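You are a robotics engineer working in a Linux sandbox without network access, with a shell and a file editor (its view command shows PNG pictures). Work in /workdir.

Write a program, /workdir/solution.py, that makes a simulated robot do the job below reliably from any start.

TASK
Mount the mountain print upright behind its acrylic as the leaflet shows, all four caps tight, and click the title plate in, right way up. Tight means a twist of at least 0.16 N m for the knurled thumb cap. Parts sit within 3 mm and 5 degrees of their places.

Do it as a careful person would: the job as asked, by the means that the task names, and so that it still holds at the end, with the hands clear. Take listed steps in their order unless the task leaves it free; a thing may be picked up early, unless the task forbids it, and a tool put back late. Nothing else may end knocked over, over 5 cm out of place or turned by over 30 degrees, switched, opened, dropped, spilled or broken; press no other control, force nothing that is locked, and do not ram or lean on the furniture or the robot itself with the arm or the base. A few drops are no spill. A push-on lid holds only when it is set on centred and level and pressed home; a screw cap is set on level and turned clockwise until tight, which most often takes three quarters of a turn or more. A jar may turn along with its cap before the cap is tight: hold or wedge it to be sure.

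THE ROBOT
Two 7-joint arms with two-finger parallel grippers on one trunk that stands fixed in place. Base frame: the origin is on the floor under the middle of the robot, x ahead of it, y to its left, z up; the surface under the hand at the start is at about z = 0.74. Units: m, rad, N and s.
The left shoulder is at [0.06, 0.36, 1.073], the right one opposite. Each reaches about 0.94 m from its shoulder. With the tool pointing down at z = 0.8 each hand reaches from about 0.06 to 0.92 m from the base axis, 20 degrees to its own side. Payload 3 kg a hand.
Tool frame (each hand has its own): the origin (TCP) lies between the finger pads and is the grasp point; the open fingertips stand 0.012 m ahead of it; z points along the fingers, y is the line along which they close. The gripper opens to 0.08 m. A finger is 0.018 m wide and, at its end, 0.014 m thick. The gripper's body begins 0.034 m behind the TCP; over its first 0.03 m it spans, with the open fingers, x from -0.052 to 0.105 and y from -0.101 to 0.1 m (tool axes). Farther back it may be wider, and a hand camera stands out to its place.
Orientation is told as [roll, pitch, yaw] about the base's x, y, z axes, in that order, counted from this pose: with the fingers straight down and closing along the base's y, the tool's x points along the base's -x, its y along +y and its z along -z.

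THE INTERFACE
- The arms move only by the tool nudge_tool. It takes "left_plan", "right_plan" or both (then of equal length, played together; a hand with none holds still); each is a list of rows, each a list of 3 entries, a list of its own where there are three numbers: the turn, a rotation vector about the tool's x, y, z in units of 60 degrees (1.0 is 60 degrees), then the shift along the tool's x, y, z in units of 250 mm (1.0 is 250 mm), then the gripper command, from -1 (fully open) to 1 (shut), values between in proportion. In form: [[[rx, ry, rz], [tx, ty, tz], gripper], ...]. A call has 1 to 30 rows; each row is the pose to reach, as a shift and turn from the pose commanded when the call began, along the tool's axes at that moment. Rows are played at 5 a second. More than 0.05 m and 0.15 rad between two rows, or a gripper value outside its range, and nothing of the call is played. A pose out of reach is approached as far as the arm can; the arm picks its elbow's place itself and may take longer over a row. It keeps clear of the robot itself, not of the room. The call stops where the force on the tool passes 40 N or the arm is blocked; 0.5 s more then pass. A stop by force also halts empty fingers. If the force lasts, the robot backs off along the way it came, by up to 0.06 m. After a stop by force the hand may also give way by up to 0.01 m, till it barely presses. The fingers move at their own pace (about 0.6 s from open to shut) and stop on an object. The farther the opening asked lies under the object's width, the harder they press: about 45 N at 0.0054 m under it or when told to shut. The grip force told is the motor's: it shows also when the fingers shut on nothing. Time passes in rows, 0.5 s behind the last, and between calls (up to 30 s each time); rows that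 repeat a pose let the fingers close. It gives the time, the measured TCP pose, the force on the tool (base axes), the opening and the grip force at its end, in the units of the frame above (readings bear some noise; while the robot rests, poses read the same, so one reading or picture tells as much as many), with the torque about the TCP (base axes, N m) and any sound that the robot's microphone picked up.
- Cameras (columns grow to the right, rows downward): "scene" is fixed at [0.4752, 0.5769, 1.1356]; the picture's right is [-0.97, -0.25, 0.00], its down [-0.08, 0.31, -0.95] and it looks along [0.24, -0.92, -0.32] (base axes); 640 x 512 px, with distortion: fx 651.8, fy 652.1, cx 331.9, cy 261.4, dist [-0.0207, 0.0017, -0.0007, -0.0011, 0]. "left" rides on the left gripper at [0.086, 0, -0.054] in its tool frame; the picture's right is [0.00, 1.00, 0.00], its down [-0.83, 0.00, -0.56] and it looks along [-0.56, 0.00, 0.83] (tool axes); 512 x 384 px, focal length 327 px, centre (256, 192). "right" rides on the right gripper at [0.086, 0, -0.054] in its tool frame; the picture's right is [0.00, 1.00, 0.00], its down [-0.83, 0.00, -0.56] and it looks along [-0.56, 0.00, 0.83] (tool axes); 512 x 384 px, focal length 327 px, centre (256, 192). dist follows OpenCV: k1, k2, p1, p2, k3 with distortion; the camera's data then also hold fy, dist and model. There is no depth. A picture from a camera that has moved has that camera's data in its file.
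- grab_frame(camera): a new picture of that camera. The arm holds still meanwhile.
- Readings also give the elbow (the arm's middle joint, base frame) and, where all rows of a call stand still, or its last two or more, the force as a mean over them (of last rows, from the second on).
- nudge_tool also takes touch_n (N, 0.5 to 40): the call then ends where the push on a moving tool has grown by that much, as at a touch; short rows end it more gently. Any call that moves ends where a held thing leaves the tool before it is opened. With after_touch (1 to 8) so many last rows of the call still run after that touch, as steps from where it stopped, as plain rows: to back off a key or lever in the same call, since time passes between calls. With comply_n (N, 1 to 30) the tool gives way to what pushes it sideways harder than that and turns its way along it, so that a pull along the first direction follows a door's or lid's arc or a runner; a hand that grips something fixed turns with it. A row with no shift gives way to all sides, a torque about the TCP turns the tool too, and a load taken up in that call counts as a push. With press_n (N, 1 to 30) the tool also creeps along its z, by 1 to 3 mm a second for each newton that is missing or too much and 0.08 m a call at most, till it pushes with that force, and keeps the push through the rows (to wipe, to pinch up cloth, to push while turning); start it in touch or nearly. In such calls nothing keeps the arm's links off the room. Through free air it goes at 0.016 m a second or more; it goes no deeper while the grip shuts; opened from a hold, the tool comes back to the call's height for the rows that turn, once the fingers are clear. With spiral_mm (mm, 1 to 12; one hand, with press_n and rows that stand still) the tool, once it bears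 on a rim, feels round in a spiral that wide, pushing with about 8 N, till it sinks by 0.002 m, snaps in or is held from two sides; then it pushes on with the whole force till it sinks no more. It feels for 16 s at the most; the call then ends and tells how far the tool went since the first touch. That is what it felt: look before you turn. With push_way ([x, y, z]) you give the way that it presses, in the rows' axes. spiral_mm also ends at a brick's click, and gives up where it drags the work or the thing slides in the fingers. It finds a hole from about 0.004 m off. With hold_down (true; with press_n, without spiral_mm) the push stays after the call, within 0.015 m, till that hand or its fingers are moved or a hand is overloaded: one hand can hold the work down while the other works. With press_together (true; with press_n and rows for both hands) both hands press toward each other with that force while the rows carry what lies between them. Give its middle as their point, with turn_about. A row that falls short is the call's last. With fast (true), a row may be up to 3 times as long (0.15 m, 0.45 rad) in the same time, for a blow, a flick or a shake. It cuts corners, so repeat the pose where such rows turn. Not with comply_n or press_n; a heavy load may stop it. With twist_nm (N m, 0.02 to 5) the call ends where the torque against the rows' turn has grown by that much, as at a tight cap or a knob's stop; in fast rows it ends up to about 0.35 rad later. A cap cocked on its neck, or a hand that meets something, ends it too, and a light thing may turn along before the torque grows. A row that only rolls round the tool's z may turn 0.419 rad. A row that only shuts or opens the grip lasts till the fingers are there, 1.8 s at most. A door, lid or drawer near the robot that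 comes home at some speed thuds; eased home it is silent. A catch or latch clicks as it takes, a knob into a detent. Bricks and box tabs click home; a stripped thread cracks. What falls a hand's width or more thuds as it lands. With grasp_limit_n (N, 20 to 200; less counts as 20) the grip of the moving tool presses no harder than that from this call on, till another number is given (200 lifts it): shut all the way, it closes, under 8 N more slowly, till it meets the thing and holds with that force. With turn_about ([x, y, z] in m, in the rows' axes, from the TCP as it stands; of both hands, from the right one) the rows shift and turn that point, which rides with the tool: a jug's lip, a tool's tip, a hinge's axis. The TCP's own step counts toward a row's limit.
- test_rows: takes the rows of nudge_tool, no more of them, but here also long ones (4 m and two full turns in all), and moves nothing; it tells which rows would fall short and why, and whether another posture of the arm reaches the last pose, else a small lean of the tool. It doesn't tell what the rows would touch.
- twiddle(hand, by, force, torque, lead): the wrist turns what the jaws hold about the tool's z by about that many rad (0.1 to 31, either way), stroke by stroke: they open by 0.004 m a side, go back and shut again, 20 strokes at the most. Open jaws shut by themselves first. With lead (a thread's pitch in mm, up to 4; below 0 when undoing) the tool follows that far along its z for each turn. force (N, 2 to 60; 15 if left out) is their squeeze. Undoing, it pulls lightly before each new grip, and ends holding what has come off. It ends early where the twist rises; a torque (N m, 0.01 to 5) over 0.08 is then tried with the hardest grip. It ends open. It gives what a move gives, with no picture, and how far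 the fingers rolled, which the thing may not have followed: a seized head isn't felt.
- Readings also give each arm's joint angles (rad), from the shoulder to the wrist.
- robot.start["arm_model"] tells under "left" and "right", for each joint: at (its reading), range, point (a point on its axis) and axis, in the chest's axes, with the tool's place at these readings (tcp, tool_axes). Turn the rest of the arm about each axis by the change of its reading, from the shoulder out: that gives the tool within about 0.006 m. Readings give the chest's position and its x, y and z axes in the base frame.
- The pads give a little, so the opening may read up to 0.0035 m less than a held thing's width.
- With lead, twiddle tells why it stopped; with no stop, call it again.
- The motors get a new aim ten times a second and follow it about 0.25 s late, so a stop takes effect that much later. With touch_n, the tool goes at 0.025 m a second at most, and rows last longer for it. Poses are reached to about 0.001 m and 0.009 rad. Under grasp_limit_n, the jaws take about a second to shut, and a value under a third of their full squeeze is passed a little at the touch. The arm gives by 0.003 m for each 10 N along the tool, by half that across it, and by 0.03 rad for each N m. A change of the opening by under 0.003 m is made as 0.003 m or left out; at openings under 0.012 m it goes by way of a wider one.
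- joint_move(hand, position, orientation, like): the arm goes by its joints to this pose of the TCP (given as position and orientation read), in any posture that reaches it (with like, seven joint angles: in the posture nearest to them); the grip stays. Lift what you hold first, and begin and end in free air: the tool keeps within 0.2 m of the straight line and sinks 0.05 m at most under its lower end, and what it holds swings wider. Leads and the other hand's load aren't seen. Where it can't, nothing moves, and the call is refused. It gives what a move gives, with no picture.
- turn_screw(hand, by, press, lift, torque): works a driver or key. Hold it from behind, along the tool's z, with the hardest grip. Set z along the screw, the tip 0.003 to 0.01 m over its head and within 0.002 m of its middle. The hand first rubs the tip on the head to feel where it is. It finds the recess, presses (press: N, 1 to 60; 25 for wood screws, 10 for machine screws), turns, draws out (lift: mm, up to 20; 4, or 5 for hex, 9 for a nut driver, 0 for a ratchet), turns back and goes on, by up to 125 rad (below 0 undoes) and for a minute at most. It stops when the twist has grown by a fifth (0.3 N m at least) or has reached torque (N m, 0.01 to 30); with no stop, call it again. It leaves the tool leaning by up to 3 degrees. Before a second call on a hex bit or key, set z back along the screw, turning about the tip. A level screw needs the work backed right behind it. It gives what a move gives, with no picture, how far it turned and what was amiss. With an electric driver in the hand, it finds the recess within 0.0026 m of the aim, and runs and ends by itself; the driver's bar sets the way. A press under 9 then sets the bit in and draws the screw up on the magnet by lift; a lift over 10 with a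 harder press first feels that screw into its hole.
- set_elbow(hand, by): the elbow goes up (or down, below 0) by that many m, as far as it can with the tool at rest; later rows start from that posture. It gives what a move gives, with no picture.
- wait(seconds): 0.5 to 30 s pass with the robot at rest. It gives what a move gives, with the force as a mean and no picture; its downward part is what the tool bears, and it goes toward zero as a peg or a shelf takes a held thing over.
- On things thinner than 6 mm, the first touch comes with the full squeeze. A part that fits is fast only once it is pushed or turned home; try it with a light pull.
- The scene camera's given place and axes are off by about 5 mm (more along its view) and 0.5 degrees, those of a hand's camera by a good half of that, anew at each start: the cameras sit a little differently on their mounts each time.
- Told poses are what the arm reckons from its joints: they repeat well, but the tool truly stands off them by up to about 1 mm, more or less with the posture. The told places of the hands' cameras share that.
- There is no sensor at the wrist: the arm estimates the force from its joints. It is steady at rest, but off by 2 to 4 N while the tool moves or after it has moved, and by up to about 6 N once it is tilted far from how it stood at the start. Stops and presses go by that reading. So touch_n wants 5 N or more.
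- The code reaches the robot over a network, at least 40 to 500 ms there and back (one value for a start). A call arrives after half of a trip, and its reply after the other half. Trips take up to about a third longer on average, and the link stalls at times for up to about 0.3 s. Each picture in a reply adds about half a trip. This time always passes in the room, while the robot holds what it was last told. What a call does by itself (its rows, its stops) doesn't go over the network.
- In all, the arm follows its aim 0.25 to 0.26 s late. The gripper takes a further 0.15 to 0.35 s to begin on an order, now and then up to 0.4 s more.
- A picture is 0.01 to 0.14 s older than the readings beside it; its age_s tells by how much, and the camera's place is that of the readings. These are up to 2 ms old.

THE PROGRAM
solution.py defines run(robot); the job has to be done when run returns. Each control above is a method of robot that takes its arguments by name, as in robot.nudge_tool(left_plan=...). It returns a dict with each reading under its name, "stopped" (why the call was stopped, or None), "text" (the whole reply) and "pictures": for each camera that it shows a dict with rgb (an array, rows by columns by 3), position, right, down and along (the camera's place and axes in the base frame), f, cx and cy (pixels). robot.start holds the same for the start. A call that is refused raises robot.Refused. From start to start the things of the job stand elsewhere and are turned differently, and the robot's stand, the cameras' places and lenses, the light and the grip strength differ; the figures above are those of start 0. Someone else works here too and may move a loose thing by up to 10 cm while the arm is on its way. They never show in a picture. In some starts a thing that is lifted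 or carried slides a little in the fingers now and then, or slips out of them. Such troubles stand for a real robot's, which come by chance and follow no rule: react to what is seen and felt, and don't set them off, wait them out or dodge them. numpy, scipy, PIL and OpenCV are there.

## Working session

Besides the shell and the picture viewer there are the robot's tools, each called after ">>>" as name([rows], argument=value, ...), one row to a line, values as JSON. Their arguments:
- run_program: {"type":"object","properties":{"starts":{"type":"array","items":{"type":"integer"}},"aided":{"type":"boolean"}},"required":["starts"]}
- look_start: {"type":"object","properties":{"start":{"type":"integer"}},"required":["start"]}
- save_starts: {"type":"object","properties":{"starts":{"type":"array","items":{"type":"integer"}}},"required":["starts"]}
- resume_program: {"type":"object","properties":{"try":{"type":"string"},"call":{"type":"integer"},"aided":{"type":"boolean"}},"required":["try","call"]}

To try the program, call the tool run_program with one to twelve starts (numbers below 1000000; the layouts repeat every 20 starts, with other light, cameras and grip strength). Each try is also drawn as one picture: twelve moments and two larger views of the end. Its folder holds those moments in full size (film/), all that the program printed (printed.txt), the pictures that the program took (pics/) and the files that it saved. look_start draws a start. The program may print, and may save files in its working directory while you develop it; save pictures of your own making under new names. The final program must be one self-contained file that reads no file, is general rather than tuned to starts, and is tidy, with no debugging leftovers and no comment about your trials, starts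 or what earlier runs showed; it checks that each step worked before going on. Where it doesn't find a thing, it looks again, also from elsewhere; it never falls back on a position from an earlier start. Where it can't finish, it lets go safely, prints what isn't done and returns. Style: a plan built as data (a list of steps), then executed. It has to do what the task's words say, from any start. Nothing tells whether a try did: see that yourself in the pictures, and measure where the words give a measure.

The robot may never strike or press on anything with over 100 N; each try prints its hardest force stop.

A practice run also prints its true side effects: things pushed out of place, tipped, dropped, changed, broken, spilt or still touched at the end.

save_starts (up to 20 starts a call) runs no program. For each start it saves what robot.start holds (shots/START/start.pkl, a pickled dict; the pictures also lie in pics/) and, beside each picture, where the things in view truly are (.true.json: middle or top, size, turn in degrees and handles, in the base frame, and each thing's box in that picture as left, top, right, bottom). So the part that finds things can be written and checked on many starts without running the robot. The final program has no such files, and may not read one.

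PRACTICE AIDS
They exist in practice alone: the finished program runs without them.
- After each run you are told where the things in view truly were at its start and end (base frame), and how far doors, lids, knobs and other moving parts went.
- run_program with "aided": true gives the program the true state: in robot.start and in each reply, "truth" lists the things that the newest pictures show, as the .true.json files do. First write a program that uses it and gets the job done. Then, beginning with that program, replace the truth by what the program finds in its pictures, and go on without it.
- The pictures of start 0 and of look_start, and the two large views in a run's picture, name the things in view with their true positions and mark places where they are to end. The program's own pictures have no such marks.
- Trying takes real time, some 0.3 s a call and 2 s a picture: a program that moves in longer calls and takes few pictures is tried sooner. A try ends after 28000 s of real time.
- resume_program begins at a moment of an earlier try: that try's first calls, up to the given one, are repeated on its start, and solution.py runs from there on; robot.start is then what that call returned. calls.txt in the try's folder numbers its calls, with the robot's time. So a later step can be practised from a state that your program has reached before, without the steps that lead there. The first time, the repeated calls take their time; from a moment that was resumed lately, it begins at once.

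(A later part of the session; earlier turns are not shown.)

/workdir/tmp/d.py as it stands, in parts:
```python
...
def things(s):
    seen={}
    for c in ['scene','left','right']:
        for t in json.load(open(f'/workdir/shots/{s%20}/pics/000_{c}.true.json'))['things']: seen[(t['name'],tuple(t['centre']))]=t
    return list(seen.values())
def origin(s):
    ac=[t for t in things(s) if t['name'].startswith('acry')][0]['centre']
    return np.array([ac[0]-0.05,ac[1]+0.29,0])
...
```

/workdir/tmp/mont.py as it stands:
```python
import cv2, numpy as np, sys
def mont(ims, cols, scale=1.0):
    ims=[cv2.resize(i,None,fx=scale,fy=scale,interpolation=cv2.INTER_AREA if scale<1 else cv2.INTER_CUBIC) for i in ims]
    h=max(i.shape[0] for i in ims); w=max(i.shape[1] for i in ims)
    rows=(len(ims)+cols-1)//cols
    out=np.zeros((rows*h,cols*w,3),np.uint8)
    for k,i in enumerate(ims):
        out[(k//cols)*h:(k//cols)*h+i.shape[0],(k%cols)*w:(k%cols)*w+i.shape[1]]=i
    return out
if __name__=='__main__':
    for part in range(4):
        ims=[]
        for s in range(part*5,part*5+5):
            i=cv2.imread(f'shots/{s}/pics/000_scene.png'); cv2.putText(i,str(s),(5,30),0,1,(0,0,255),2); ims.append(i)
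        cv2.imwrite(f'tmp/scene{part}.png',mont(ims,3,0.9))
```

```bash
cd /workdir && cat src/d_shapes.py src/e_search.py src/f_bench.py
```

```text
# ---------------------------------------------------------------------------
# Outlines of the parts, each in its own frame and as seen from an eye
# ---------------------------------------------------------------------------
DARK = tuple(-share for share in LIGHT)


def wood_outline(eye):
    """The panel's edges that stand against the mat, and the title's holes."""
    top = rectangle(PANEL_HALF, 0, WOOD, 0.006, trim=0.03)
    return np.vstack([top[facing(top, eye) < -0.03]] + [ring((*hole, 0), TITLE_HOLE_RADIUS, DARK, 12) for hole in TITLE_HOLES])


def panel_outline(eye):
    studs = [flanks(np.array(stud), 0.95 * STUD_RADIUS, 0.005, 0.029, eye, NOT_WOOD, 6) for stud in STUDS]
    return np.vstack([wood_outline(eye)] + studs)


def covered_panel_outline(eye, sheets):
    """What sheets in these frames leave to be seen of the panel."""
    outline = wood_outline(eye)
    for sheet in sheets:
        outline = outline[~behind(outline[:, :3], eye, sheet, np.add(SHEET_HALF, 0.004))]
    return outline


def tube_outline(eye, radius, length, bore, with_wall):
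    """A cylinder about the z axis: the end that faces the eye, its bore, and the wall's silhouette."""
    end = UP * math.copysign(length / 2, eye[2])
    face_on = (abs(eye[2]) - length / 2) / np.linalg.norm(eye)
    rim = ring(end, radius, ANY_COLOUR if with_wall else LIGHT, 24)
    parts = [rim if face_on > 0.15 else rim[facing(rim, eye) > 0]]
    if bore and face_on > 0.35:
        parts.append(ring(end, bore, DARK, 14))
    if with_wall and face_on < 0.95:
        far_rim = ring(-end, radius, ANY_COLOUR, 24)
        parts.append(far_rim[facing(far_rim, eye) > 0.1])
        parts.append(flanks(np.zeros(2), radius, -0.4 * length, 0.4 * length, eye, ANY_COLOUR, 6))
    return np.vstack(parts)


def barrel_top_outline(eye):
    return tube_outline(eye, BARREL_RADIUS, BARREL_HEIGHT, BORE_RADIUS, False)


def barrel_outline(eye):
    return tube_outline(eye, BARREL_RADIUS, BARREL_HEIGHT, BORE_RADIUS, True)


def cap_top_outline(eye):
    return tube_outline(eye, CAP_RADIUS, CAP_HEIGHT, 0, False)


def cap_outline(eye):
    return tube_outline(eye, CAP_RADIUS, CAP_HEIGHT, 0, True)


def sheet_outline(eye):
    """The edges of a sheet that stand against the background, and its holes."""
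    top = rectangle(SHEET_HALF, 0, ANY_COLOUR, 0.008, trim=0.006)
    top[facing(top, eye) > 0, 2] = -SHEET_THICK
    holes = [ring((x - SHEET_SEAT[0], y, -SHEET_THICK / 2), 0.9 * SHEET_HOLE_RADIUS, ANY_COLOUR, 8) for x, y in STUDS]
    return np.vstack([top] + holes)


def held_cap_outline(eye):
    return ring(UP * CAP_HEIGHT / 2, CAP_RADIUS, ANY_COLOUR, 32)


def label_outline(eye):
    return rectangle(LABEL_HALF, 0, GOLD, 0.002, trim=0.002)


def seated_barrel_outline(eye):
    return ring(UP * BARREL_HEIGHT / 2, BARREL_RADIUS, NOT_WOOD, 32)


def stud_outline(eye):
    """A bare stud against the panel; the frame lies at its foot."""
    foot = ring(np.zeros(3), STUD_RADIUS, NOT_WOOD, 24)
    tip = ring(UP * (STUD_HEIGHT - 0.0004), STUD_RADIUS - 0.0004, NOT_WOOD, 24)
    sides = flanks(np.zeros(2), STUD_RADIUS, 0.003, STUD_HEIGHT - 0.003, eye, NOT_WOOD, 10)
    return np.vstack([foot[facing(foot, eye) > 0.2], tip[facing(tip, eye) < -0.2], sides])


# ---------------------------------------------------------------------------
# Searching a picture for small parts
# ---------------------------------------------------------------------------
DIRECTIONS, TILE, BORDER = 16, 32, 96


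def edge_maps(view):
    """How clearly an edge crosses each pixel, per direction: as a fall in brightness, and as any change."""
    soft = cv2.GaussianBlur(view.rgb, (0, 0), 1.0)
    dx, dy = cv2.Sobel(soft, cv2.CV_32F, 1, 0) / 8, cv2.Sobel(soft, cv2.CV_32F, 0, 1) / 8
    total = np.sqrt(np.mean(dx ** 2 + dy ** 2, axis=2)) + 1e-3
    maps = np.zeros((2, DIRECTIONS) + total.shape, np.float32)
    for k in range(DIRECTIONS):
        angle = 2 * math.pi * k / DIRECTIONS
        slope = dx * math.cos(angle) + dy * math.sin(angle)
        for signed, strength in enumerate((np.sqrt(np.mean(slope ** 2, axis=2)), -slope.mean(axis=2))):
            clear = np.clip((strength - 0.8) / 2.4, 0, 1) * np.clip((strength / total - 0.75) / 0.2, 0, 1)
            maps[signed, k] = cv2.GaussianBlur(clear * view.free, (0, 0), 0.7)
    return np.pad(maps, ((0, 0), (0, 0), (BORDER, BORDER), (BORDER, BORDER)))


def template(view, frame, outline_of):
    """An outline's points, their pixel places, and which of the edge maps each of them belongs in."""
    to_camera = inverse(view.camera) @ frame
    outline = outline_of(inverse(to_camera)[:3, 3])
    pixels, normals = edge_normals(view, to_camera, outline)
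    brightness = outline[:, 9:].sum(axis=1)
    angles = np.arctan2(normals[:, 1], normals[:, 0]) + math.pi * (brightness < 0)
    bins = np.rint(angles / (2 * math.pi) * DIRECTIONS).astype(int) % DIRECTIONS
    return apply(frame, outline[:, :3]), pixels, (np.abs(brightness) > 0.5).astype(int), bins


def search(view, maps, place_of, outline_of, least):
    """Slide an upright part's outline over the picture. Gives (score, pixel of its middle) of good places.

    place_of(pixel) tells where the part's middle would be if it showed there, or None.
    """
    scores = np.zeros(view.free.shape, np.float32)
    for row in range(0, scores.shape[0] - TILE + 1, TILE):
        for column in range(0, scores.shape[1] - TILE + 1, TILE):
            middle = np.array([column, row]) + TILE // 2
            point = place_of(middle)
            if point is None or not 0.07 < apply(inverse(view.camera), point)[2] < 0.42:
                continue
            _, pixels, kinds, bins = template(view, pose(point), outline_of)
            corners = np.clip(np.rint(pixels - middle), -BORDER, BORDER).astype(int) + [column + BORDER, row + BORDER]
            windows = [maps[kind, k, y:y + TILE, x:x + TILE] for kind, k, (x, y) in zip(kinds, bins, corners)]
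            scores[row:row + TILE, column:column + TILE] = np.mean(windows, axis=0)
    rows, columns = np.nonzero((scores > least) & (scores == cv2.dilate(scores, np.ones((21, 21), np.uint8))))
    return [(float(scores[r, c]), np.array([c, r], float)) for r, c in zip(rows, columns)]


def sweep(views, frames, outline_of, reach, step, yaws):
    """For each frame of a flat shape, the best of a grid of shifts and turns in its own plane; the best of all comes first."""
    steps = np.arange(-reach, reach + step / 2, step)
    shifts = np.stack(np.meshgrid(steps, steps, [0.0]), -1).reshape(-1, 3)
    scores = np.zeros((len(frames), len(yaws), len(shifts)))
    for view in views:
        maps = edge_maps(view)
        for frame, rows in zip(frames, scores):
            for yaw, row in zip(yaws, rows):
                points, _, kinds, bins = template(view, frame @ pose(axes=about_z(yaw)), outline_of)
                pixels = np.rint(view.project(points[None] + (shifts @ frame[:3, :3].T)[:, None])) + BORDER
                x, y = np.clip(pixels, 0, np.array(maps.shape[:1:-1]) - 1).astype(int).transpose(2, 0, 1)
                row += maps[kinds, bins, y, x].mean(axis=1)
    found = []
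    for index in np.argsort(-scores.max(axis=(1, 2))):
        yaw, shift = np.unravel_index(scores[index].argmax(), scores.shape[1:])
        found.append(frames[index] @ pose(shifts[shift], about_z(yaws[yaw])))
    return found


def glints(view, level):
    """Bright colourless streaks as long as a lying barrel. Gives (pixel, direction) of each."""
    cell = 0.001
    steps = np.arange(-0.25, 0.25, cell)
    middle = pose(view.on_plane(view.centre, level))
    flat, shown = view.flatten(middle, steps, steps)
    plain = 1.5 * flat.min(axis=2) - 0.5 * flat.max(axis=2)
    raised = cv2.morphologyEx(plain, cv2.MORPH_TOPHAT, cv2.getStructuringElement(cv2.MORPH_ELLIPSE, (29, 29)))
    raised *= cv2.erode(shown.astype(np.uint8), np.ones((3, 3), np.uint8))
    strong = (raised > 22) & (raised > 0.4 * cv2.dilate(raised, np.ones((15, 15), np.uint8)))
    count, labels, stats, _ = cv2.connectedComponentsWithStats(cv2.dilate(strong.astype(np.uint8), np.ones((3, 3), np.uint8)))
    slopes = np.stack(np.gradient(plain), -1)
    found = []
    for label in np.flatnonzero((stats[:, cv2.CC_STAT_AREA] > 60) & (stats[:, cv2.CC_STAT_AREA] < 600)):
        cells = np.argwhere((labels == label) & strong)
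        inner = np.linalg.norm(cells - cells.mean(axis=0), axis=1) < 7
        inside, colour = slopes[tuple(cells[inner].T)], flat[tuple(cells.T)].sum(axis=0)
        if len(inside) < 12 or colour.min() < 0.75 * colour.max():
            continue
        spread, directions = np.linalg.eigh(inside.T @ inside)
        along, across = (cells @ directions).T * cell
        length = np.percentile(along, 98) - np.percentile(along, 2)
        if spread[0] < 0.25 * spread[1] and 0.015 < length < 0.025 and np.ptp(across) < 0.02:
            centre = directions @ [(along.max() + along.min()) / 2, across.mean()] + steps[0]
            found.append((view.project(apply(middle, np.append(centre, 0))), np.append(directions[:, 0], 0)))
    return found


def blobs(view, level, is_wanted, cell, span):
    """Patches of a colour on a level plane. Gives (frame with x along the short side, sizes, filled share)."""
    steps = np.arange(-span, span, cell)
    middle = pose(view.on_plane(view.centre, level))
    flat, shown = view.flatten(middle, steps, steps)
    hue, saturation, value = cv2.cvtColor(flat / 255, cv2.COLOR_RGB2HSV).transpose(2, 0, 1)
    mask = cv2.morphologyEx((is_wanted(hue, saturation, value) & shown).astype(np.uint8), cv2.MORPH_OPEN, np.ones((3, 3), np.uint8))
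    found = []
    for contour in cv2.findContours(mask, cv2.RETR_EXTERNAL, cv2.CHAIN_APPROX_NONE)[0]:
        centre, sizes, yaw = cv2.minAreaRect(np.ascontiguousarray(contour[:, 0, ::-1]))
        frame = middle @ pose(np.append(np.array(centre) * cell + steps[0], 0), about_z(yaw + 90 * (sizes[0] > sizes[1])))
        found.append((frame, np.sort(sizes) * cell, cv2.contourArea(contour) / max(sizes[0] * sizes[1], 1)))
    return found


# ---------------------------------------------------------------------------
# What is known about the bench, and how much room a hand has on it
# ---------------------------------------------------------------------------
class Block:
    """An obstacle with a rounded outline that reaches down from the top face in which its frame lies."""

    def __init__(self, frame, half=(0.0, 0.0), radius=0.0):
        self.back, self.half, self.radius = inverse(frame), np.array(half), radius

    def beside(self, points):
        """Distance from the outline, seen from above (below 0: inside)."""
        over = np.abs(apply(self.back, points)[..., :2]) - self.half
        return np.linalg.norm(np.maximum(over, 0), axis=-1) + np.minimum(over.max(axis=-1), 0) - self.radius

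    def above(self, points):
        return points @ self.back[2, :3] + self.back[2, 3]

    def gaps(self, points):
        beside, above = self.beside(points), self.above(points)
        return np.where((beside > 0) & (above > 0), np.hypot(beside, above), np.maximum(beside, above))


class Part:
    """A part of the kit. Barrels and caps have their frame in the middle, flat parts in the top face."""

    SIZES = {"barrel": (BARREL_RADIUS, BARREL_HEIGHT), "cap": (CAP_RADIUS, CAP_HEIGHT)}

    def __init__(self, kind, frame):
        self.kind, self.frame = kind, frame

    @property
    def point(self):
        return self.frame[:3, 3]

    @property
    def upright(self):
        return self.frame[2, 2] > 0.7

    def block(self):
        if self.kind not in self.SIZES:
            return Block(self.frame, TITLE_HALF if self.kind == "title" else SHEET_HALF)
        radius, length = self.SIZES[self.kind]
        if self.upright:
            return Block(pose(self.point + UP * length / 2), radius=radius)
        axis = self.frame[:3, 2]
        return Block(pose(self.point + UP * radius, np.c_[axis, np.cross(UP, axis), UP]), (length / 2, radius))


class Sheet(Part):
    """The print or the acrylic, with the side of the board that its rests are on (1: left, -1: right)."""

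    def __init__(self, kind, frame, side):
        super().__init__(kind, frame)
        self.side = side


def box_points(xs, ys, zs, spacing):
    """Points on the faces of a box."""
    axes = [np.linspace(low, high, math.ceil(abs(high - low) / spacing) + 1) for low, high in (xs, ys, zs)]
    grid = np.stack(np.meshgrid(*axes, indexing="ij"), -1)
    face = np.ones(grid.shape[:3], bool)
    face[1:-1, 1:-1, 1:-1] = False
    return grid[face]


def hand_points(opening):
    """Points on the hand in the tool's frame, each with the extra room that it wants."""
    fingers = [box_points((-0.009, 0.009), (side * opening / 2, side * (opening / 2 + thick)), zs, 0.005)
               for side in (-1, 1) for thick, zs in ((0.015, (0.004, 0.012)), (0.019, (-0.010, 0.0)), (0.027, (-0.034, -0.014)))]
    body = [box_points((-0.020, 0.020), (-0.101, 0.101), (-0.046, -0.034), 0.008),
            box_points((-0.032, 0.032), (-0.101, 0.101), (-0.100, -0.056), 0.012),
            box_points((-0.052, -0.032), (-0.030, 0.030), (-0.090, -0.045), 0.010),
            box_points((0.072, 0.112), (-0.018, 0.018), (-0.086, -0.045), 0.008),
            box_points((-0.055, 0.055), (-0.055, 0.055), (-0.260, -0.130), 0.030)]
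    fingers, body = np.vstack(fingers), np.vstack(body)
    return np.vstack([fingers, body]), np.r_[np.zeros(len(fingers)), np.full(len(body), 0.003)]


class Bench:
    """The work board with its panel, and the parts that have been seen on it."""

    def __init__(self, panel, wood_hue):
        self.panel, self.wood_hue = panel, wood_hue
        self.loose, self.mounted = [], []

    def frame(self, x, y, z=0.0):
        return self.panel @ pose((x, y, z))

    def point(self, x, y, z=0.0):
        return apply(self.panel, (x, y, z))

    def on_rests(self, side):
        return self.frame(RESTS[0], side * RESTS[1], REST_TOP + SHEET_THICK)

    @property
    def plinth(self):
        return Block(self.panel, PANEL_HALF)

    @property
    def board(self):
        return Block(self.frame(*BOARD_MIDDLE, MAT), BOARD_HALF)

    def floors(self):
        """The surfaces that things can stand on, from the top one down."""
        return [self.plinth, self.board, Block(self.frame(0, 0, TABLE), (2.0, 2.0))]

    def sheets(self):
        return [part for part in self.loose + self.mounted if part.kind in SHEETS]

    def jig(self):
        """Studs, corner brackets, title holder, pegs and sheet rests."""
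        signs = (-1, 1)
        blocks = [Block(self.frame(*stud, STUD_HEIGHT), radius=STUD_RADIUS) for stud in STUDS]
        blocks += [Block(self.frame(0.108 * i, 0.1085 * j, MAT + 0.011), (0.016, 0.016)) for i in signs for j in signs]
        blocks += [Block(self.frame(-0.155, 0, MAT + 0.010), TITLE_HALF)]
        blocks += [Block(self.frame(-0.130, y, MAT + 0.008), radius=0.0025) for y in (0.20, 0.26, 0.32, 0.38)]
        blocks += [Block(self.frame(RESTS[0], RESTS[1] * i + 0.04 * j, REST_TOP), (REST_HALF, 0.005)) for i in signs for j in signs]
        return blocks

    def keep_out(self):
        """A slope of steps that covers the leaflet behind the board."""
        return [Block(self.frame(0.465 + 0.02 * k, 0, TABLE + 0.035 * (k + 1)), (0.3, 0.6)) for k in range(8)]

    def solids(self, but=None):
        return self.jig() + [part.block() for part in self.loose + self.mounted if part is not but]

    def obstacles(self, but=None):
        return self.solids(but) + self.keep_out()

    def heights(self, points, but=None):
        """The height of the topmost surface under or over each point."""
        return np.max([np.where(block.beside(points) < 0.001, points[:, 2] - block.above(points), 0.0)
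                       for block in self.floors() + self.solids(but)], axis=0)

    def floor_under(self, point):
        return next(-floor.back[2, 3] for floor in self.floors() if floor.beside(point) < 0.001 or floor.half[0] > 1)

    def clearance(self, tool, opening, but=None):
        """The least gap between the hand at this pose and everything else."""
        points, extra = hand_points(opening)
        points = apply(tool, points)
        low = points[:, 2] < self.panel[2, 3] + STUD_HEIGHT + 0.02
        low |= apply(inverse(self.panel), points)[:, 0] > BOARD_MIDDLE[0] + BOARD_HALF[0]
        if not low.any():
            return 0.02
        points, extra = points[low], extra[low]
        floors = min(np.min(floor.gaps(points) - extra) for floor in self.floors())
        return min([floors + 0.002] + [np.min(block.gaps(points) - extra) for block in self.obstacles(but)])

    def hidden(self, point, eye, but=None, margin=0.0):
        """Whether something stands between the eye and a point."""
        ray = point + np.linspace(0, 0.09, 31)[:, None] * unit(eye - point)
        return any(block.gaps(ray).min() < margin for block in self.obstacles(but) + [self.plinth])

    def near(self, point, reach):
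        return [part for part in self.loose if np.linalg.norm((part.point - point)[:2]) < reach]

    def nearest(self, kind, point, reach=np.inf):
        parts = [part for part in self.near(point, reach) if part.kind == kind]
        return min(parts, key=lambda part: np.linalg.norm(part.point - point), default=None)
```

```bash
cd /workdir && cat src/j_studs.py src/m_plan.py; cat tmp/sim.py tmp/d.py; cat tmp/t1.py
```

```text
# ---------------------------------------------------------------------------
# Barrels and caps on the studs
# ---------------------------------------------------------------------------
THREAD_PITCH, THREAD_LENGTH = 0.001, 0.004
SLIPPING_GRIP, TEST_GRIP, TEST_TWIST = 28, 36, 0.26
BARREL_LEANS = (0, -10, 10, -20, 20, 30, 40)


def onto_stud(hands, stud, bottom, slack):
    """Lower the held barrel or cap on a stud, until its bottom is within slack of a height over the panel."""
    arm, bench, load = hands.arm, hands.bench, hands.load
    target = bench.frame(*stud, bottom + Part.SIZES[load.kind][1] / 2)
    clear = UP * (STUD_HEIGHT - bottom)
    tool = hands.choose(placings(target, load.frame), load.width + 0.012, least_room=-0.004)
    if tool is None:
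        raise NoRoom("a stud is out of reach")
    target = tool @ load.frame
    hands.carry(shifted(tool, clear + UP * 0.016))
    arm.settle(shifted(tool, clear + UP * 0.013))
    view = arm.look()
    measure_load(hands, view)
    if load.kind == "barrel":
        foot, share = fit([view], bench.frame(*stud), LEVEL_SHIFT, stud_outline, (10, 6, 3, 2, 2))
        debug('   stud', (foot[:3, 3] - bench.point(*stud))[:2] * 1000, round(share, 2))
        target = shifted(target, (foot[:3, 3] - bench.point(*stud)) * (share > 0.5))
    tool = target @ inverse(load.frame)
    arm.move(shifted(tool, clear + UP * 0.003), twist=0.05)
    arm.settle(shifted(tool, clear + UP * 0.003), 0.0002)
    arm.move(tool, step=0.0025, touch_n=TOUCH + 3)
    debug('   down', (arm.tool - tool)[:3, 3] * 1000)
    if arm.tool[2, 3] - tool[2, 3] > slack:
        arm.play([arm.aim] * 3, press_n=8, spiral_mm=3, push_way=(arm.tool[:3, :3].T @ -UP).tolist())
        arm.move(shifted(arm.tool, UP * (tool[2, 3] - arm.tool[2, 3])), step=0.0025, touch_n=TOUCH + 3)
        debug('   SPIRAL', (arm.tool - tool)[:3, 3] * 1000)
    check_load(hands)
    if arm.tool[2, 3] - tool[2, 3] > slack:
        arm.move(shifted(arm.tool, clear + UP * 0.01), step=0.005)
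        raise Mishap(f"the {load.kind} did not go onto its stud")


def barrel_is_on(hands, stud):
    """Whether a barrel is seen on this stud, down on the panel."""
    seat = hands.bench.frame(*stud, BARREL_HEIGHT / 2)
    view = hands.look_at(seat[:3, 3], 0.17)
    if view is None:
        raise NoRoom("a stud cannot be looked at")
    frame, share = fit([view], seat, [0.001, 0.001, 0.001, 0, 0, 0], seated_barrel_outline, (5, 3, 2))
    debug('   seen', round(distance(frame, seat) * 1000, 1), round(share, 2))
    return share > 0.55 and distance(frame, seat) < 0.004


def take_barrel(hands, part):
    take(hands, part, upright_grasps(part, BARREL_LEANS) if part.upright else lying_grasps(part), 2 * BARREL_RADIUS)


def fetch_barrel(hands, near):
    """Get a barrel upright into the right hand. One that lies, or that only the left hand reaches, is first set down anew."""
    for _ in range(5):
        part = hands.locate("barrel", near)
        debug('barrel', apply(inverse(hands.panel), part.point), part.upright)
        try:
            take_barrel(hands, part)
        except NoRoom:
            debug('LEFT HAND')
            hands.work_with(hands.left)
            take_barrel(hands, part)
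        if part.upright and hands.arm is hands.right:
            return
        put_down(hands)
        hands.work_with(hands.right)
    raise Mishap("a barrel could not be stood up")


def mount_barrel(hands, stud):
    bench = hands.bench
    if not barrel_is_on(hands, stud):
        fetch_barrel(hands, bench.point(*stud))
        onto_stud(hands, stud, 0.001, 0.005)
        let_go(hands)
        if not barrel_is_on(hands, stud):
            raise Mishap("a barrel is not down on its stud")
    bench.mounted.append(Part("barrel", bench.frame(*stud, BARREL_HEIGHT / 2)))


def cap_gap(hands, stud):
    """How far a cap on this stud is felt to stand above the acrylic (well below 0: the stud is bare)."""
    seat = hands.bench.frame(*stud, STACK_TOP + CAP_HEIGHT)
    gap = hands.feel_height(seat, 0.016) - seat[2, 3]
    debug('   gap', round(gap * 1000, 1))
    return gap


def twist_cap(arm, grasp, grip, twist, step):
    """Turn the cap with a fresh grip, for 25 steps or till the twist has grown by that much. Returns the degrees turned."""
    opening = 2 * CAP_RADIUS + 0.011
    arm.go(grasp, opening=opening, twist=0.14)
    arm.grip(SHUT, grasp_limit_n=grip)
    if not arm.holds(2 * CAP_RADIUS):
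        raise Mishap("the cap is no longer on its stud")
    start = arm.winding(arm.tool)[1]
    arm.play([varied(arm.aim, [0, 0, 0, 0, 0, step * k]) for k in range(1, 26)], twist_nm=twist)
    turned = start - arm.winding(arm.tool)[1]
    debug('   twist', round(turned))
    arm.grip(opening)
    return turned


def screw_down(hands, stud, gap):
    """Spin a cap down its thread, tighten it till the pads slip, and test it with two fresh grips."""
    arm = hands.arm
    seated = Part("cap", hands.bench.frame(*stud, STACK_TOP + CAP_HEIGHT / 2))
    options = [(abs(arm.winding(tool)[1] - 100) / 10, tool) for _, tool in upright_grasps(seated, (0,))]
    grasp = hands.choose(options, 2 * CAP_RADIUS + 0.012, least_room=-0.004)
    if grasp is None:
        raise NoRoom("a cap is out of reach")
    if hands.load is None:
        hands.travel(shifted(grasp, UP * 0.025), 2 * CAP_RADIUS + 0.016)
        arm.move(shifted(grasp, UP * max(gap, 0.0)), step=0.004, touch_n=TOUCH + 3)
    hands.load = None
    angle = 2 * math.pi * (gap / THREAD_PITCH + 0.8)
    for _ in range(4):
        if angle > 1:
            angle = arm.twiddle(min(angle, 31.0), THREAD_PITCH) + max(0.0, angle - 31.0)
    for _ in range(5):
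        twist_cap(arm, grasp, SLIPPING_GRIP, 3 * TEST_TWIST, 0.14)
        if all(twist_cap(arm, grasp, TEST_GRIP, TEST_TWIST, 0.05) < 20 for _ in range(2)):
            let_go(hands)
            return
    raise Mishap("a cap did not get tight")


def unscrew(hands, stud, gap):
    """Take a cap that has jammed off its stud again."""
    arm = hands.arm
    cap = Part("cap", hands.bench.frame(*stud, STACK_TOP + CAP_HEIGHT / 2 + gap))
    grasp, opening = choose_grasp(hands, cap, upright_grasps(cap, (0,)), 2 * CAP_RADIUS)
    hands.travel(shifted(grasp, UP * 0.025), opening)
    arm.move(grasp, step=0.004, touch_n=TOUCH + 3)
    arm.grip(SHUT, grasp_limit_n=200)
    arm.play([varied(arm.aim, [0, 0, 0, 0, 0, -0.05 * k]) for k in range(1, 13)])
    for _ in range(3):
        arm.twiddle(-18.0, THREAD_PITCH)
        if arm.holds(2 * CAP_RADIUS):
            arm.grip(SHUT)
            hands.load = Load("cap", inverse(grasp) @ cap.frame, 2 * CAP_RADIUS)
            return
    raise Trouble("a cap is stuck on its stud")


def mount_cap(hands, stud):
    bench = hands.bench
    hands.refresh_panel()
    gap = cap_gap(hands, stud)
    if gap < -0.0025:
        part = hands.locate("cap", bench.point(*stud))
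        take(hands, part, upright_grasps(part, (0, 10, -10)), 2 * CAP_RADIUS)
        onto_stud(hands, stud, STACK_TOP + THREAD_LENGTH - 0.002, 0.0045)
        gap = THREAD_LENGTH
    for _ in range(3):
        screw_down(hands, stud, gap)
        before, gap = gap, cap_gap(hands, stud)
        if abs(gap) < 0.00055:
            bench.mounted.append(Part("cap", bench.frame(*stud, STACK_TOP + CAP_HEIGHT / 2)))
            return
        if gap < 0 or gap > before - 0.0003:
            break
    if gap > 0.001:
        unscrew(hands, stud, gap)
    raise Mishap("a cap is not down on the acrylic")


# ---------------------------------------------------------------------------
# The plan
# ---------------------------------------------------------------------------
ATTEMPTS = 8
CORNERS = dict(zip(("top left", "top right", "bottom left", "bottom right"), STUDS))
PLAN = [
    ("find the panel", Hands.find_bench, ()),
    ("set up the left camera", Hands.brief_left, ()),
    ("find the parts", Hands.take_stock, ()),
    *[(f"put a barrel on the {corner} stud", mount_barrel, (stud,)) for corner, stud in CORNERS.items()],
    ("lay the print on the barrels", mount_sheet, ("print", BARREL_HEIGHT)),
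    ("lay the acrylic on the print", mount_sheet, ("acrylic", BARREL_HEIGHT + SHEET_THICK)),
    *[(f"screw a cap tight on the {corner} stud", mount_cap, (stud,)) for corner, stud in CORNERS.items()],
    ("click the title plate in", mount_title, ()),
]


def recover(hands):
    """Get the working hand empty and clear again, and look for a small part that it has lost."""
    arm, load = hands.arm, hands.load
    hands.work_with(arm)
    if load and arm.holds(load.width):
        arm.move(shifted(arm.tool, UP * 0.02), step=0.005)
        (put_sheet_back if load.kind in SHEETS else put_down)(hands)
        return
    place = arm.tool[:3, 3]
    let_go(hands, -arm.tool[:3, 2])
    if load and load.kind not in SHEETS:
        view = hands.look_at(np.append(place[:2], hands.panel[2, 3]), 0.25)
        if view is not None:
            observe(hands.bench, view)


def carry_out(hands, action, arguments):
    """Do one step. Each step checks its own result, and is begun again after a mishap."""
    mishap = None
    for _ in range(ATTEMPTS):
        try:
            if mishap:
                recover(hands)
            hands.work_with(hands.right)
            action(hands, *arguments)
            return
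        except Mishap as error:
            debug('MISHAP', error)
            mishap = error
    raise mishap


def withdraw(hands):
    """Set down whatever is still held, and take both hands clear of the work."""
    try:
        if hands.load:
            recover(hands)
    except (Trouble, hands.arm.robot.Refused) as error:
        print(f"Could not set the part down: {error}.")
    for arm in (hands.arm, hands.left, hands.right):
        try:
            hands.park(arm)
        except (Trouble, arm.robot.Refused) as error:
            print(f"Could not park the {arm.side} arm: {error}.")


def run(robot):
    hands = Hands(robot)
    watch(hands)
    for index, (name, action, arguments) in enumerate(PLAN):
        try:
            debug('##', name, hands.time)
            carry_out(hands, action, arguments)
        except (Trouble, robot.Refused) as error:
            print(f"Stopped, as {error}. Not done: {'; '.join(step[0] for step in PLAN[index:])}.")
            break
    else:
        print("The frame is assembled.")
    withdraw(hands)
    summary(hands)


from d import *
import pickle
class R:
    class Refused(Exception): pass
def hands(s):
    r=R(); r.start=pickle.load(open(f'/workdir/shots/{s}/start.pkl','rb')); r.start.setdefault('stopped',None)
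    h=S.Hands(r); h.bench=S.Bench(S.pose(origin(s)+[0.02,0,0.767]),30)
    h.trace=[]
    for a in (h.right,h.left):
        def setj(j,a=a): a.joints=np.array(j); a.tool=a.aim=a.linkage.forward(a.joints)[0]
        def play(poses,opening=None,a=a,setj=setj,**k):
            j=a.joints
            for p in poses: j=a.linkage.toward(j,p)
            setj(j)
            if opening is not None: a.opening=float(np.ravel(opening)[-1])
        a.play=play; a.setj=setj; a.read=lambda x:None; a.look=lambda:None
    def jm(hand,like,**k):
        a=getattr(h,hand); path=[a.linkage.forward(q)[0][:3,3] for q in np.linspace(a.joints,like,15)]
        h.trace.append((a.joints.round(2),np.round(like,2),round(a.linkage.margin([a.joints,np.array(like)],h.rack),3),round(min(p[2] for p in path)-min(path[0][2],path[-1][2]),3)))
        a.setj(like)
    r.joint_move=jm
    return h
import sys,glob,json,os,numpy as np,cv2,types
from mont import mont
np.set_printoptions(precision=4,suppress=True,linewidth=200)
def build(parts=None):
    fs=sorted(glob.glob('/workdir/src/*.py'))
    src=''.join(open(f).read() for f in fs)
    open('/workdir/tmp/built.py','w').write(src)
    m=types.ModuleType('S'); exec(compile(src,'/workdir/tmp/built.py','exec'),m.__dict__); return m
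S=build()
def pic(f):
    j=json.load(open(f[:-4]+'.json')); j['rgb']=cv2.imread(f)[:,:,::-1].copy(); return j
def pics(run,start,cam='right'):
    fs=sorted(glob.glob(f'/workdir/runs/{run:03d}_start{start}/pics/*_{cam}.png'),key=lambda f:int(os.path.basename(f).split('_')[0]))
    return [pic(f) for f in fs]
def things(s):
    seen={}
    for c in ['scene','left','right']:
        for t in json.load(open(f'/workdir/shots/{s%20}/pics/000_{c}.true.json'))['things']: seen[(t['name'],tuple(t['centre']))]=t
    return list(seen.values())
def origin(s):
    ac=[t for t in things(s) if t['name'].startswith('acry')][0]['centre']
    return np.array([ac[0]-0.05,ac[1]+0.29,0])
def draw(v,items,sc=2,box=None):
    im=cv2.resize(np.clip(v.rgb[:,:,::-1],0,255).astype(np.uint8),None,fx=sc,fy=sc,interpolation=cv2.INTER_CUBIC)
    allp=[]
    for frame,fn in items:
        ol=fn(S.apply(S.inverse(frame),v.camera[:3,3])); px=v.project(S.apply(frame,ol[:,:3])); allp.append(px)
        for p,ok in zip(px,v.shows(px)):
            if ok: cv2.circle(im,tuple(np.rint((p+0.5)*sc-0.5).astype(int)),1,(0,0,255),-1)
    if box:
        c=np.clip(np.vstack(allp).mean(0),box,[512-box,384-box]).astype(int)
        im=im[(c[1]-box)*sc:(c[1]+box)*sc,(c[0]-box)*sc:(c[0]+box)*sc]
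    return im
def calibrated(run,s,sl=slice(8,None)):
    m=S.Mount(); V=[S.View(p,m,0.08) for p in pics(run,s)]
    C=V[sl]
    if s==0: C=C[:-1]
    P=S.pose(origin(s)+[0.02,0,0.766])
    told=[S.inverse(v.told) for v in C]
    x,q=S.solve(C,lambda x,i:S.inverse(S.varied(np.eye(4),x[:6]))@told[i]@S.varied(P,x[6:]),[.004]*3+[.008]*3+[.01]*3+[0,0,.03],S.panel_outline,(14,8,4,3,2,2))
    m.error=S.varied(np.eye(4),x[:6])
    return V,S.varied(P,x[6:]),q
def runviews(run,s,cam='right',m=None):
    m=m or S.Mount(); P=pics(run,s,cam); return [S.View(p,m,0.08) for p in P]
def names(run,start,cam='right'):
    return [int(os.path.basename(f).split('_')[0]) for f in sorted(glob.glob(f'/workdir/runs/{run:03d}_start{start}/pics/*_{cam}.png'),key=lambda f:int(os.path.basename(f).split('_')[0]))]
def recal(run,s):
    V=runviews(run,s); k=0 if names(run,s)[0] else 1
    P,hue=S.find_panel(V[k])
    for n in range(1,6): P,q=S.calibrate(V[k+1:k+1+n],P,[.008]*3+[0,0,.03])
    return V,P,q
from sim import *
import time
S.debug=lambda *a:None
for s in range(20):
    h=hands(s); b=h.bench; out=[]
    for t in things(s):
        n=t['name']; c=np.array(t['centre'])
        if 'cap' in n: b.loose.append(S.Part('cap',S.pose(c)))
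        if 'title' in n: b.loose.append(S.Part('title',S.pose(c+[0,0,0.008],S.about_z(t['yaw']+90))))
    b.mounted=[S.Part('barrel',b.frame(*st,0.01)) for st in S.STUDS]
    for kind,side in (('print',1),('acrylic',-1)):
        p=S.Sheet(kind,b.on_rests(side),side); b.loose.append(p); t0=time.time()
        h.survey_view(0.03,side*0.29)
        try:
            pinch,w,before=S.choose_pinch(h,p)
            R=S.rolling(b,p,pinch,w); ws=[pinch.opening(w)]
            out.append((kind[0],w,pinch.along,pinch.skew,round(b.clearance(pinch.tool(p.frame,w),pinch.opening(w)+.01,p)*1000,1),len(R),round(min(b.clearance(r,0.02,p) for r in R)*1000,1),round(time.time()-t0,1)))
        except S.Trouble as e: out.append(e)
    print(s,origin(s)[:2],out)
```

```bash
cd /workdir && export PYTHONPATH=$PYTHONPATH:tmp && python3 -c "
from d import *
for s in (16,17,18):
    o=origin(s); print(s,o)
    for t in things(s): print('  ',t['name'],np.array(t['centre'])-o-[0.02,0,0.767],t.get('size'),t.get('yaw'))
"; tail -15 runs/040_start36/log.txt; cat src/g_finders.py
```

```text
16 [ 0.705 -0.327  0.   ]
   spacer barrel [-0.078  0.223 -0.008] [0.018, 0.018, 0.02] 43.0
   spacer barrel [-0.185  0.443 -0.017] [0.018, 0.018, 0.02] -129.0
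   spacer barrel [-0.087  0.442 -0.017] [0.018, 0.018, 0.02] -52.0
   spacer barrel [ 0.128  0.264 -0.008] [0.018, 0.018, 0.02] -149.0
   mountain print [0.03  0.29  0.008] [0.19, 0.15, 0.003] -90.0
   acrylic cover [ 0.03  -0.29   0.008] [0.19, 0.15, 0.003] -90.0
   knurled thumb cap [-0.13  -0.2   -0.012] [0.025, 0.025, 0.013] -90.0
   knurled thumb cap [-0.13  -0.26  -0.012] [0.025, 0.025, 0.013] -90.0
   knurled thumb cap [-0.148 -0.331 -0.012] [0.025, 0.025, 0.013] -102.0
   knurled thumb cap [-0.13  -0.38  -0.012] [0.025, 0.025, 0.013] -90.0
   title plate [-0.168 -0.069 -0.014] [0.072, 0.022, 0.016] -149.0
   standoff job board [-0.02  0.   -0.01] [0.86, 0.33, 0.034] -90.0
   studded oak panel [0.    0.    0.008] [0.23, 0.22, 0.052] -90.0
17 [ 0.705 -0.327  0.   ]
   spacer barrel [-0.105  0.446 -0.019] [0.018, 0.018, 0.02] -1.0
   spacer barrel [-0.077  0.395 -0.008] [0.018, 0.018, 0.02] 166.0
   spacer barrel [ 0.104  0.14  -0.008] [0.018, 0.018, 0.02] -3.0
   spacer barrel [-0.159  0.363 -0.008] [0.018, 0.018, 0.02] 57.0
   mountain print [0.03  0.29  0.008] [0.19, 0.15, 0.003] -90.0
   acrylic cover [ 0.03  -0.29   0.008] [0.19, 0.15, 0.003] -90.0
   knurled thumb cap [-0.13  -0.2   -0.012] [0.025, 0.025, 0.013] -90.0
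   knurled thumb cap [-0.145 -0.247 -0.012] [0.025, 0.025, 0.013] -138.0
   knurled thumb cap [-0.13  -0.32  -0.012] [0.025, 0.025, 0.013] -90.0
   knurled thumb cap [-0.13  -0.38  -0.012] [0.025, 0.025, 0.013] -90.0
   title plate [-0.171 -0.074 -0.01 ] [0.072, 0.022, 0.016] 89.0
   standoff job board [-0.02  0.   -0.01] [0.86, 0.33, 0.034] -90.0
18 [ 0.705 -0.327  0.   ]
   spacer barrel [ 0.125  0.281 -0.008] [0.018, 0.018, 0.02] -153.0
   spacer barrel [-0.199  0.231 -0.017] [0.018, 0.018, 0.02] -97.0
   spacer barrel [-0.182  0.38  -0.008] [0.018, 0.018, 0.02] -131.0
   spacer barrel [ 0.1    0.171 -0.008] [0.018, 0.018, 0.02] -141.0
   mountain print [0.03  0.29  0.008] [0.19, 0.15, 0.003] -90.0
   acrylic cover [ 0.03  -0.29   0.008] [0.19, 0.15, 0.003] -90.0
   knurled thumb cap [-0.13  -0.2   -0.012] [0.025, 0.025, 0.013] -90.0
   knurled thumb cap [-0.13  -0.26  -0.012] [0.025, 0.025, 0.013] -90.0
   knurled thumb cap [-0.13  -0.32  -0.012] [0.025, 0.025, 0.013] -90.0
   knurled thumb cap [-0.13  -0.38  -0.012] [0.025, 0.025, 0.013] -90.0
   title plate [-0.166 -0.059 -0.014] [0.072, 0.022, 0.016] -177.0
   standoff job board [-0.02  0.   -0.01] [0.86, 0.33, 0.034] -90.0
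   studded oak panel [0.    0.    0.008] [0.23, 0.22, 0.052] -90.0
## find the panel 0
DETOUR 2 0.04
## set up the left camera 40.5
left [0.774 0.876 0.224]
## find the parts 53.4
## put a barrel on the top left stud 83.8
   seen 0.1 0.04
barrel [ 0.129  0.264 -0.008] True
LEFT HAND
time 103.6 elbow [0.079, array([ 0.525, -0.43 ,  0.945])]
# ---------------------------------------------------------------------------
# Finding the panel and the parts
# ---------------------------------------------------------------------------
WORK_HEIGHT = 0.767
LEVEL_SHIFT = [0.004, 0.004, 0, 0, 0, 0]
# Ink in the upper and the lower half of "HIGH PASS AT DAWN", millimetre by millimetre.
LETTERING = ("046574655444566610486556347637730046567621575536659897469741",
             "147575766576676610584478766855752458767401575767977884245841")
UNDERSIDE = box_points((-SHEET_HALF[0], SHEET_HALF[0]), (-SHEET_HALF[1], SHEET_HALF[1]), (-SHEET_THICK, -SHEET_THICK), 0.005)
TOP_OUTLINES = {"barrel": barrel_top_outline, "cap": cap_top_outline}


def is_wood(hue, saturation, value):
    return (hue > 10) & (hue < 48) & (saturation > 0.3) & (value > 0.15)


def find_panel(view):
    """The panel's rough frame and the hue of its wood, or None."""
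    for frame, sizes, filled in blobs(view, UP * WORK_HEIGHT, is_wood, 0.002, 0.5):
        if filled < 0.7 or sizes[0] < 0.2 or sizes[1] > 0.29:
            continue
        quarters = [frame @ pose(axes=about_z(90 * k)) for k in range(4)]
        guesses = sweep([view], quarters, panel_outline, 0.021, 0.0015, (-3, -1.5, 0, 1.5, 3))
        fits = [fit([view], guess, [0.005, 0.005, 0.008, 0.01, 0.01, 0.03], panel_outline, (8, 4, 3, 2, 2)) for guess in guesses]
        panel, share = max(fits, key=lambda found: found[1])
        if share > 0.65:
            steps = np.linspace(-0.09, 0.09, 20)
            colour = np.median(view.flatten(panel, steps, steps)[0], axis=(0, 1))[None, None] / 255
            return pose(panel[:3, 3], about_z(heading(panel))), float(cv2.cvtColor(colour, cv2.COLOR_RGB2HSV)[0, 0, 0])
    return None


def calibrate(views, panel, panel_spread, outline_of=panel_outline):
    """Fit the camera's mount, and within panel_spread the panel, to several views. Gives the panel and the shares."""
    mount = views[0].mount
    cameras = [view.camera for view in views]

    def placed(values, index):
        return inverse(varied(cameras[index], values[:6])) @ varied(panel, values[6:])

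    values, shares = solve(views, placed, [0.004] * 3 + [0.008] * 3 + list(panel_spread), outline_of, (16, 10, 6, 4, 3, 2, 2))
    mount.error = varied(mount.error, values[:6])
    return varied(panel, values[6:]), shares


def standing_places(bench, view, pixel, height):
    """Where a point at some height over its floor can be, if it shows at this pixel."""
    places = []
    for floor in bench.floors():
        point = view.on_plane(pixel, UP * (height - floor.back[2, 3]))
        if abs(bench.floor_under(point) + height - point[2]) < 0.001 and bench.board.beside(point) < 0.15:
            places.append(point)
    return places


def find_standing(bench, view):
    """The barrels and caps that stand upright in a view."""
    maps, found = edge_maps(view), []
    for kind, outline_of in TOP_OUTLINES.items():
        length = Part.SIZES[kind][1]

        def place_of(pixel):
            return next(iter(standing_places(bench, view, pixel, length / 2)), None)

        for _, pixel in search(view, maps, place_of, outline_of, 0.62):
            middle = place_of(pixel)
            if middle is None:
                continue
            top = view.project(middle + UP * length / 2)
            fits = [fit([view], pose(point - UP * length / 2), LEVEL_SHIFT, outline_of, (3, 2, 2))
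                    for point in standing_places(bench, view, top, length)]
            frame, share = max(fits, key=lambda found: found[1] - size_error(view, found[0], outline_of), default=(None, 0))
            if share > 0.7:
                found.append(Part(kind, frame))
    return found


def size_error(view, frame, outline_of):
    """Mean pixels by which an outline misses the edges."""
    to_camera = inverse(view.camera) @ frame
    misses = Match(view, to_camera, outline_of(inverse(to_camera)[:3, 3]), 3).misses(to_camera)
    return float(np.median(np.abs(misses))) if len(misses) else 3.0


def find_lying(bench, view, standing):
    """The barrels that lie on their side in a view."""
    found, eye = [], view.camera[:3, 3]
    others = bench.jig() + bench.keep_out() + [part.block() for part in standing + bench.mounted + bench.loose if part.upright]
    for pixel, axis in glints(view, bench.point(0, 0, TABLE + 2 * BARREL_RADIUS)):
        for top in standing_places(bench, view, pixel, 1.85 * BARREL_RADIUS)[-1:]:
            ray = top + np.linspace(-0.012, 0.06, 30)[:, None] * unit(eye - top)
            if min(block.gaps(ray).min() for block in others) < 0.001 or np.linalg.norm(eye - top) > 0.4:
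                continue
            guess = pose(top - UP * 0.85 * BARREL_RADIUS, np.c_[UP, np.cross(axis, UP), axis])
            fits = [fit([view], varied(guess, [0, aside, 0, 0, 0, 0]), [0, 0.002, 0.002, 0.02, 0, 0], barrel_outline, (4, 3, 2, 2), 1.2)
                    for aside in (-0.005, -0.0025, 0, 0.0025, 0.005)]
            frame, share = max(fits, key=lambda found: found[1])
            if share > 0.4:
                found.append(Part("barrel", frame))
    return found


def find_title(bench, view):
    """The title plate, laid level where its gold label shows, or None."""
    def is_gold(hue, saturation, value):
        return (hue > bench.wood_hue + 8) & (hue < 68) & (saturation > 0.3) & (value > 0.25)

    for frame, sizes, filled in blobs(view, bench.point(0, 0, MAT + TITLE_HEIGHT + TITLE_PINS), is_gold, 0.001, 0.3):
        if filled > 0.6 and 0.005 < sizes[0] < 0.026 and 0.052 < sizes[1] < 0.09:
            if apply(inverse(bench.panel), frame[:3, 3])[0] < BOARD_MIDDLE[0] + BOARD_HALF[0]:
                return Part("title", frame)
    return None


def fit_title(bench, views):
    """The title plate's frame from close views on several sides, with x toward the top of its lettering, or None."""
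    sightings = [(view, part.frame) for view in views for part in [find_title(bench, view)] if part]
    if len(sightings) < 2:
        return None
    rays = [unit(frame[:3, 3] - view.camera[:3, 3]) for view, frame in sightings]
    across = [np.eye(3) - np.outer(ray, ray) + 1e-3 * np.eye(3) for ray in rays]
    middle = np.linalg.solve(sum(across), sum(matrix @ frame[:3, 3] for matrix, (_, frame) in zip(across, sightings)))
    guesses = [pose(middle, sightings[0][1][:3, :3] @ about_y(roll) @ about_x(pitch)) for roll in (0, -35, 35) for pitch in (0, -10, 10)]
    fits = [fit(views, guess, [0.004] * 3 + [0.15, 0.3, 0.1], label_outline, (10, 6, 4, 3, 2, 2)) for guess in guesses]
    frame, share = max(fits, key=lambda found: found[1])
    turned = frame @ pose(axes=about_z(180))
    lead = sum(lettering_match(view, frame) - lettering_match(view, turned) for view in views) / len(views)
    debug('title', share, lead, [round(lettering_match(v, frame if lead > 0 else turned), 2) for v in views])
    if share < 0.7 or abs(lead) < 0.1:
        return None
    return frame if lead > 0 else turned


def lettering_match(view, frame):
    """How well the ink on the label agrees with its words, read in this frame."""
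    flat, _ = view.flatten(frame, 0.001875 - 0.00025 * np.arange(16), 0.029875 - 0.00025 * np.arange(240), view.rgb)
    ink = -flat[..., :2].reshape(2, 8, 60, 4, 2).mean(axis=(1, 3, 4))
    expected = np.array([[float(digit) for digit in row] for row in LETTERING])
    detail = [(rows - cv2.blur(rows, (9, 1)))[:, 2:-2].ravel() for rows in (ink.astype(float), expected)]
    return float(np.corrcoef(*detail)[0, 1])


def observe(bench, view):
    """Bring the list of small loose parts up to date with a view."""
    eye = view.camera[:3, 3]
    taken = bench.jig()[:len(STUDS)] + [part.block() for part in bench.sheets() + bench.mounted]
    title = find_title(bench, view)
    found = [part for part in find_standing(bench, view) if min(block.beside(part.point) for block in taken) > 0.003]
    found += [title] if title else []
    found += find_lying(bench, view, found)
    for part in list(bench.loose):
        if part.kind in SHEETS:
            continue
        rim = part.point + ring(UP * 0.008, 0.04 if part.kind == "title" else 0.016, ANY_COLOUR, 8)[:, :3]
        in_plain_view = (np.linalg.norm(eye - part.point) < 0.26 and view.shows(view.project(rim)).all()
                         and not bench.hidden(part.point + UP * 0.01, eye, part, 0.002))
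        seen_again = any(np.linalg.norm((new.point - part.point)[:2]) < 0.015 for new in found)
        if in_plain_view or seen_again or (title and part.kind == "title"):
            bench.loose.remove(part)
    bench.loose += found


def find_sheet(view, guess):
    """The frame of a sheet that lies level near the guess, or None."""
    frame, = sweep([view], [guess], sheet_outline, 0.036, 0.0015, np.arange(-12, 13, 1.5))
    frame, share = fit([view], frame, [0.003, 0.003, 0, 0, 0, 0.03], sheet_outline, (4, 3, 2, 2), 1.2)
    debug('level sheet', round(share, 2))
    return frame if share > 0.55 else None


def resting(bench, place, but):
    """How a sheet with its middle and heading at a place would lie on whatever is under it."""
    heights = bench.heights(apply(place, UNDERSIDE), but) - place[2, 3]
    planes = ConvexHull(np.vstack([np.c_[UNDERSIDE[:, :2], heights], -UP])).equations
    planes = planes[planes[:, 2] > 0.5]
    lowest = planes[np.argmax(planes[:, 3] / planes[:, 2])]
    return place @ pose(UP * (SHEET_THICK - lowest[3] / lowest[2]), swing(UP, lowest[:3]))


def fit_sheet(views, guess):
    return fit(views, guess, [0.004, 0.004, 0.004, 0.05, 0.05, 0.03], sheet_outline, (8, 6, 4, 3, 2, 2), 1.2)


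def over_studs(bench, sheet):
    """Whether a sheet's holes are all near their studs."""
    offset = inverse(bench.frame(*SHEET_SEAT)) @ sheet
    return np.abs(apply(offset, UNDERSIDE) - UNDERSIDE)[:, :2].max() < 0.012


def find_fallen_sheet(bench, view, part, middle):
    """The frame of a sheet that lies anyhow near a point of the panel's plane, but not over the studs, or None."""
    steps = np.arange(-0.075, 0.08, 0.03)
    places = [bench.frame(middle[0] + x, middle[1] + y) @ pose(axes=about_z(yaw)) for x in steps for y in steps for yaw in (-30, 0, 30)]
    guesses = sweep([view], [resting(bench, place, part) for place in places], sheet_outline, 0.016, 0.002, np.arange(-16, 17, 2))
    fits = [fit_sheet([view], guess) for guess in guesses[:20]]
    frame, share = max([found for found in fits if not over_studs(bench, found[0])], key=lambda found: found[1], default=(None, 0))
    debug('fallen', round(share, 2), frame is not None and apply(inverse(bench.panel), frame[:3, 3]))
    return frame if share > 0.45 else None


def blueness(view, frame):
    """How blue a sheet's picture area is."""
    flat, shown = view.flatten(frame, np.linspace(-0.055, 0.055, 24), np.linspace(-0.06, 0.06, 24))
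    return float(np.mean(((flat[..., 2] - flat[..., 0]) / (flat.sum(axis=2) + 1))[shown]))
```

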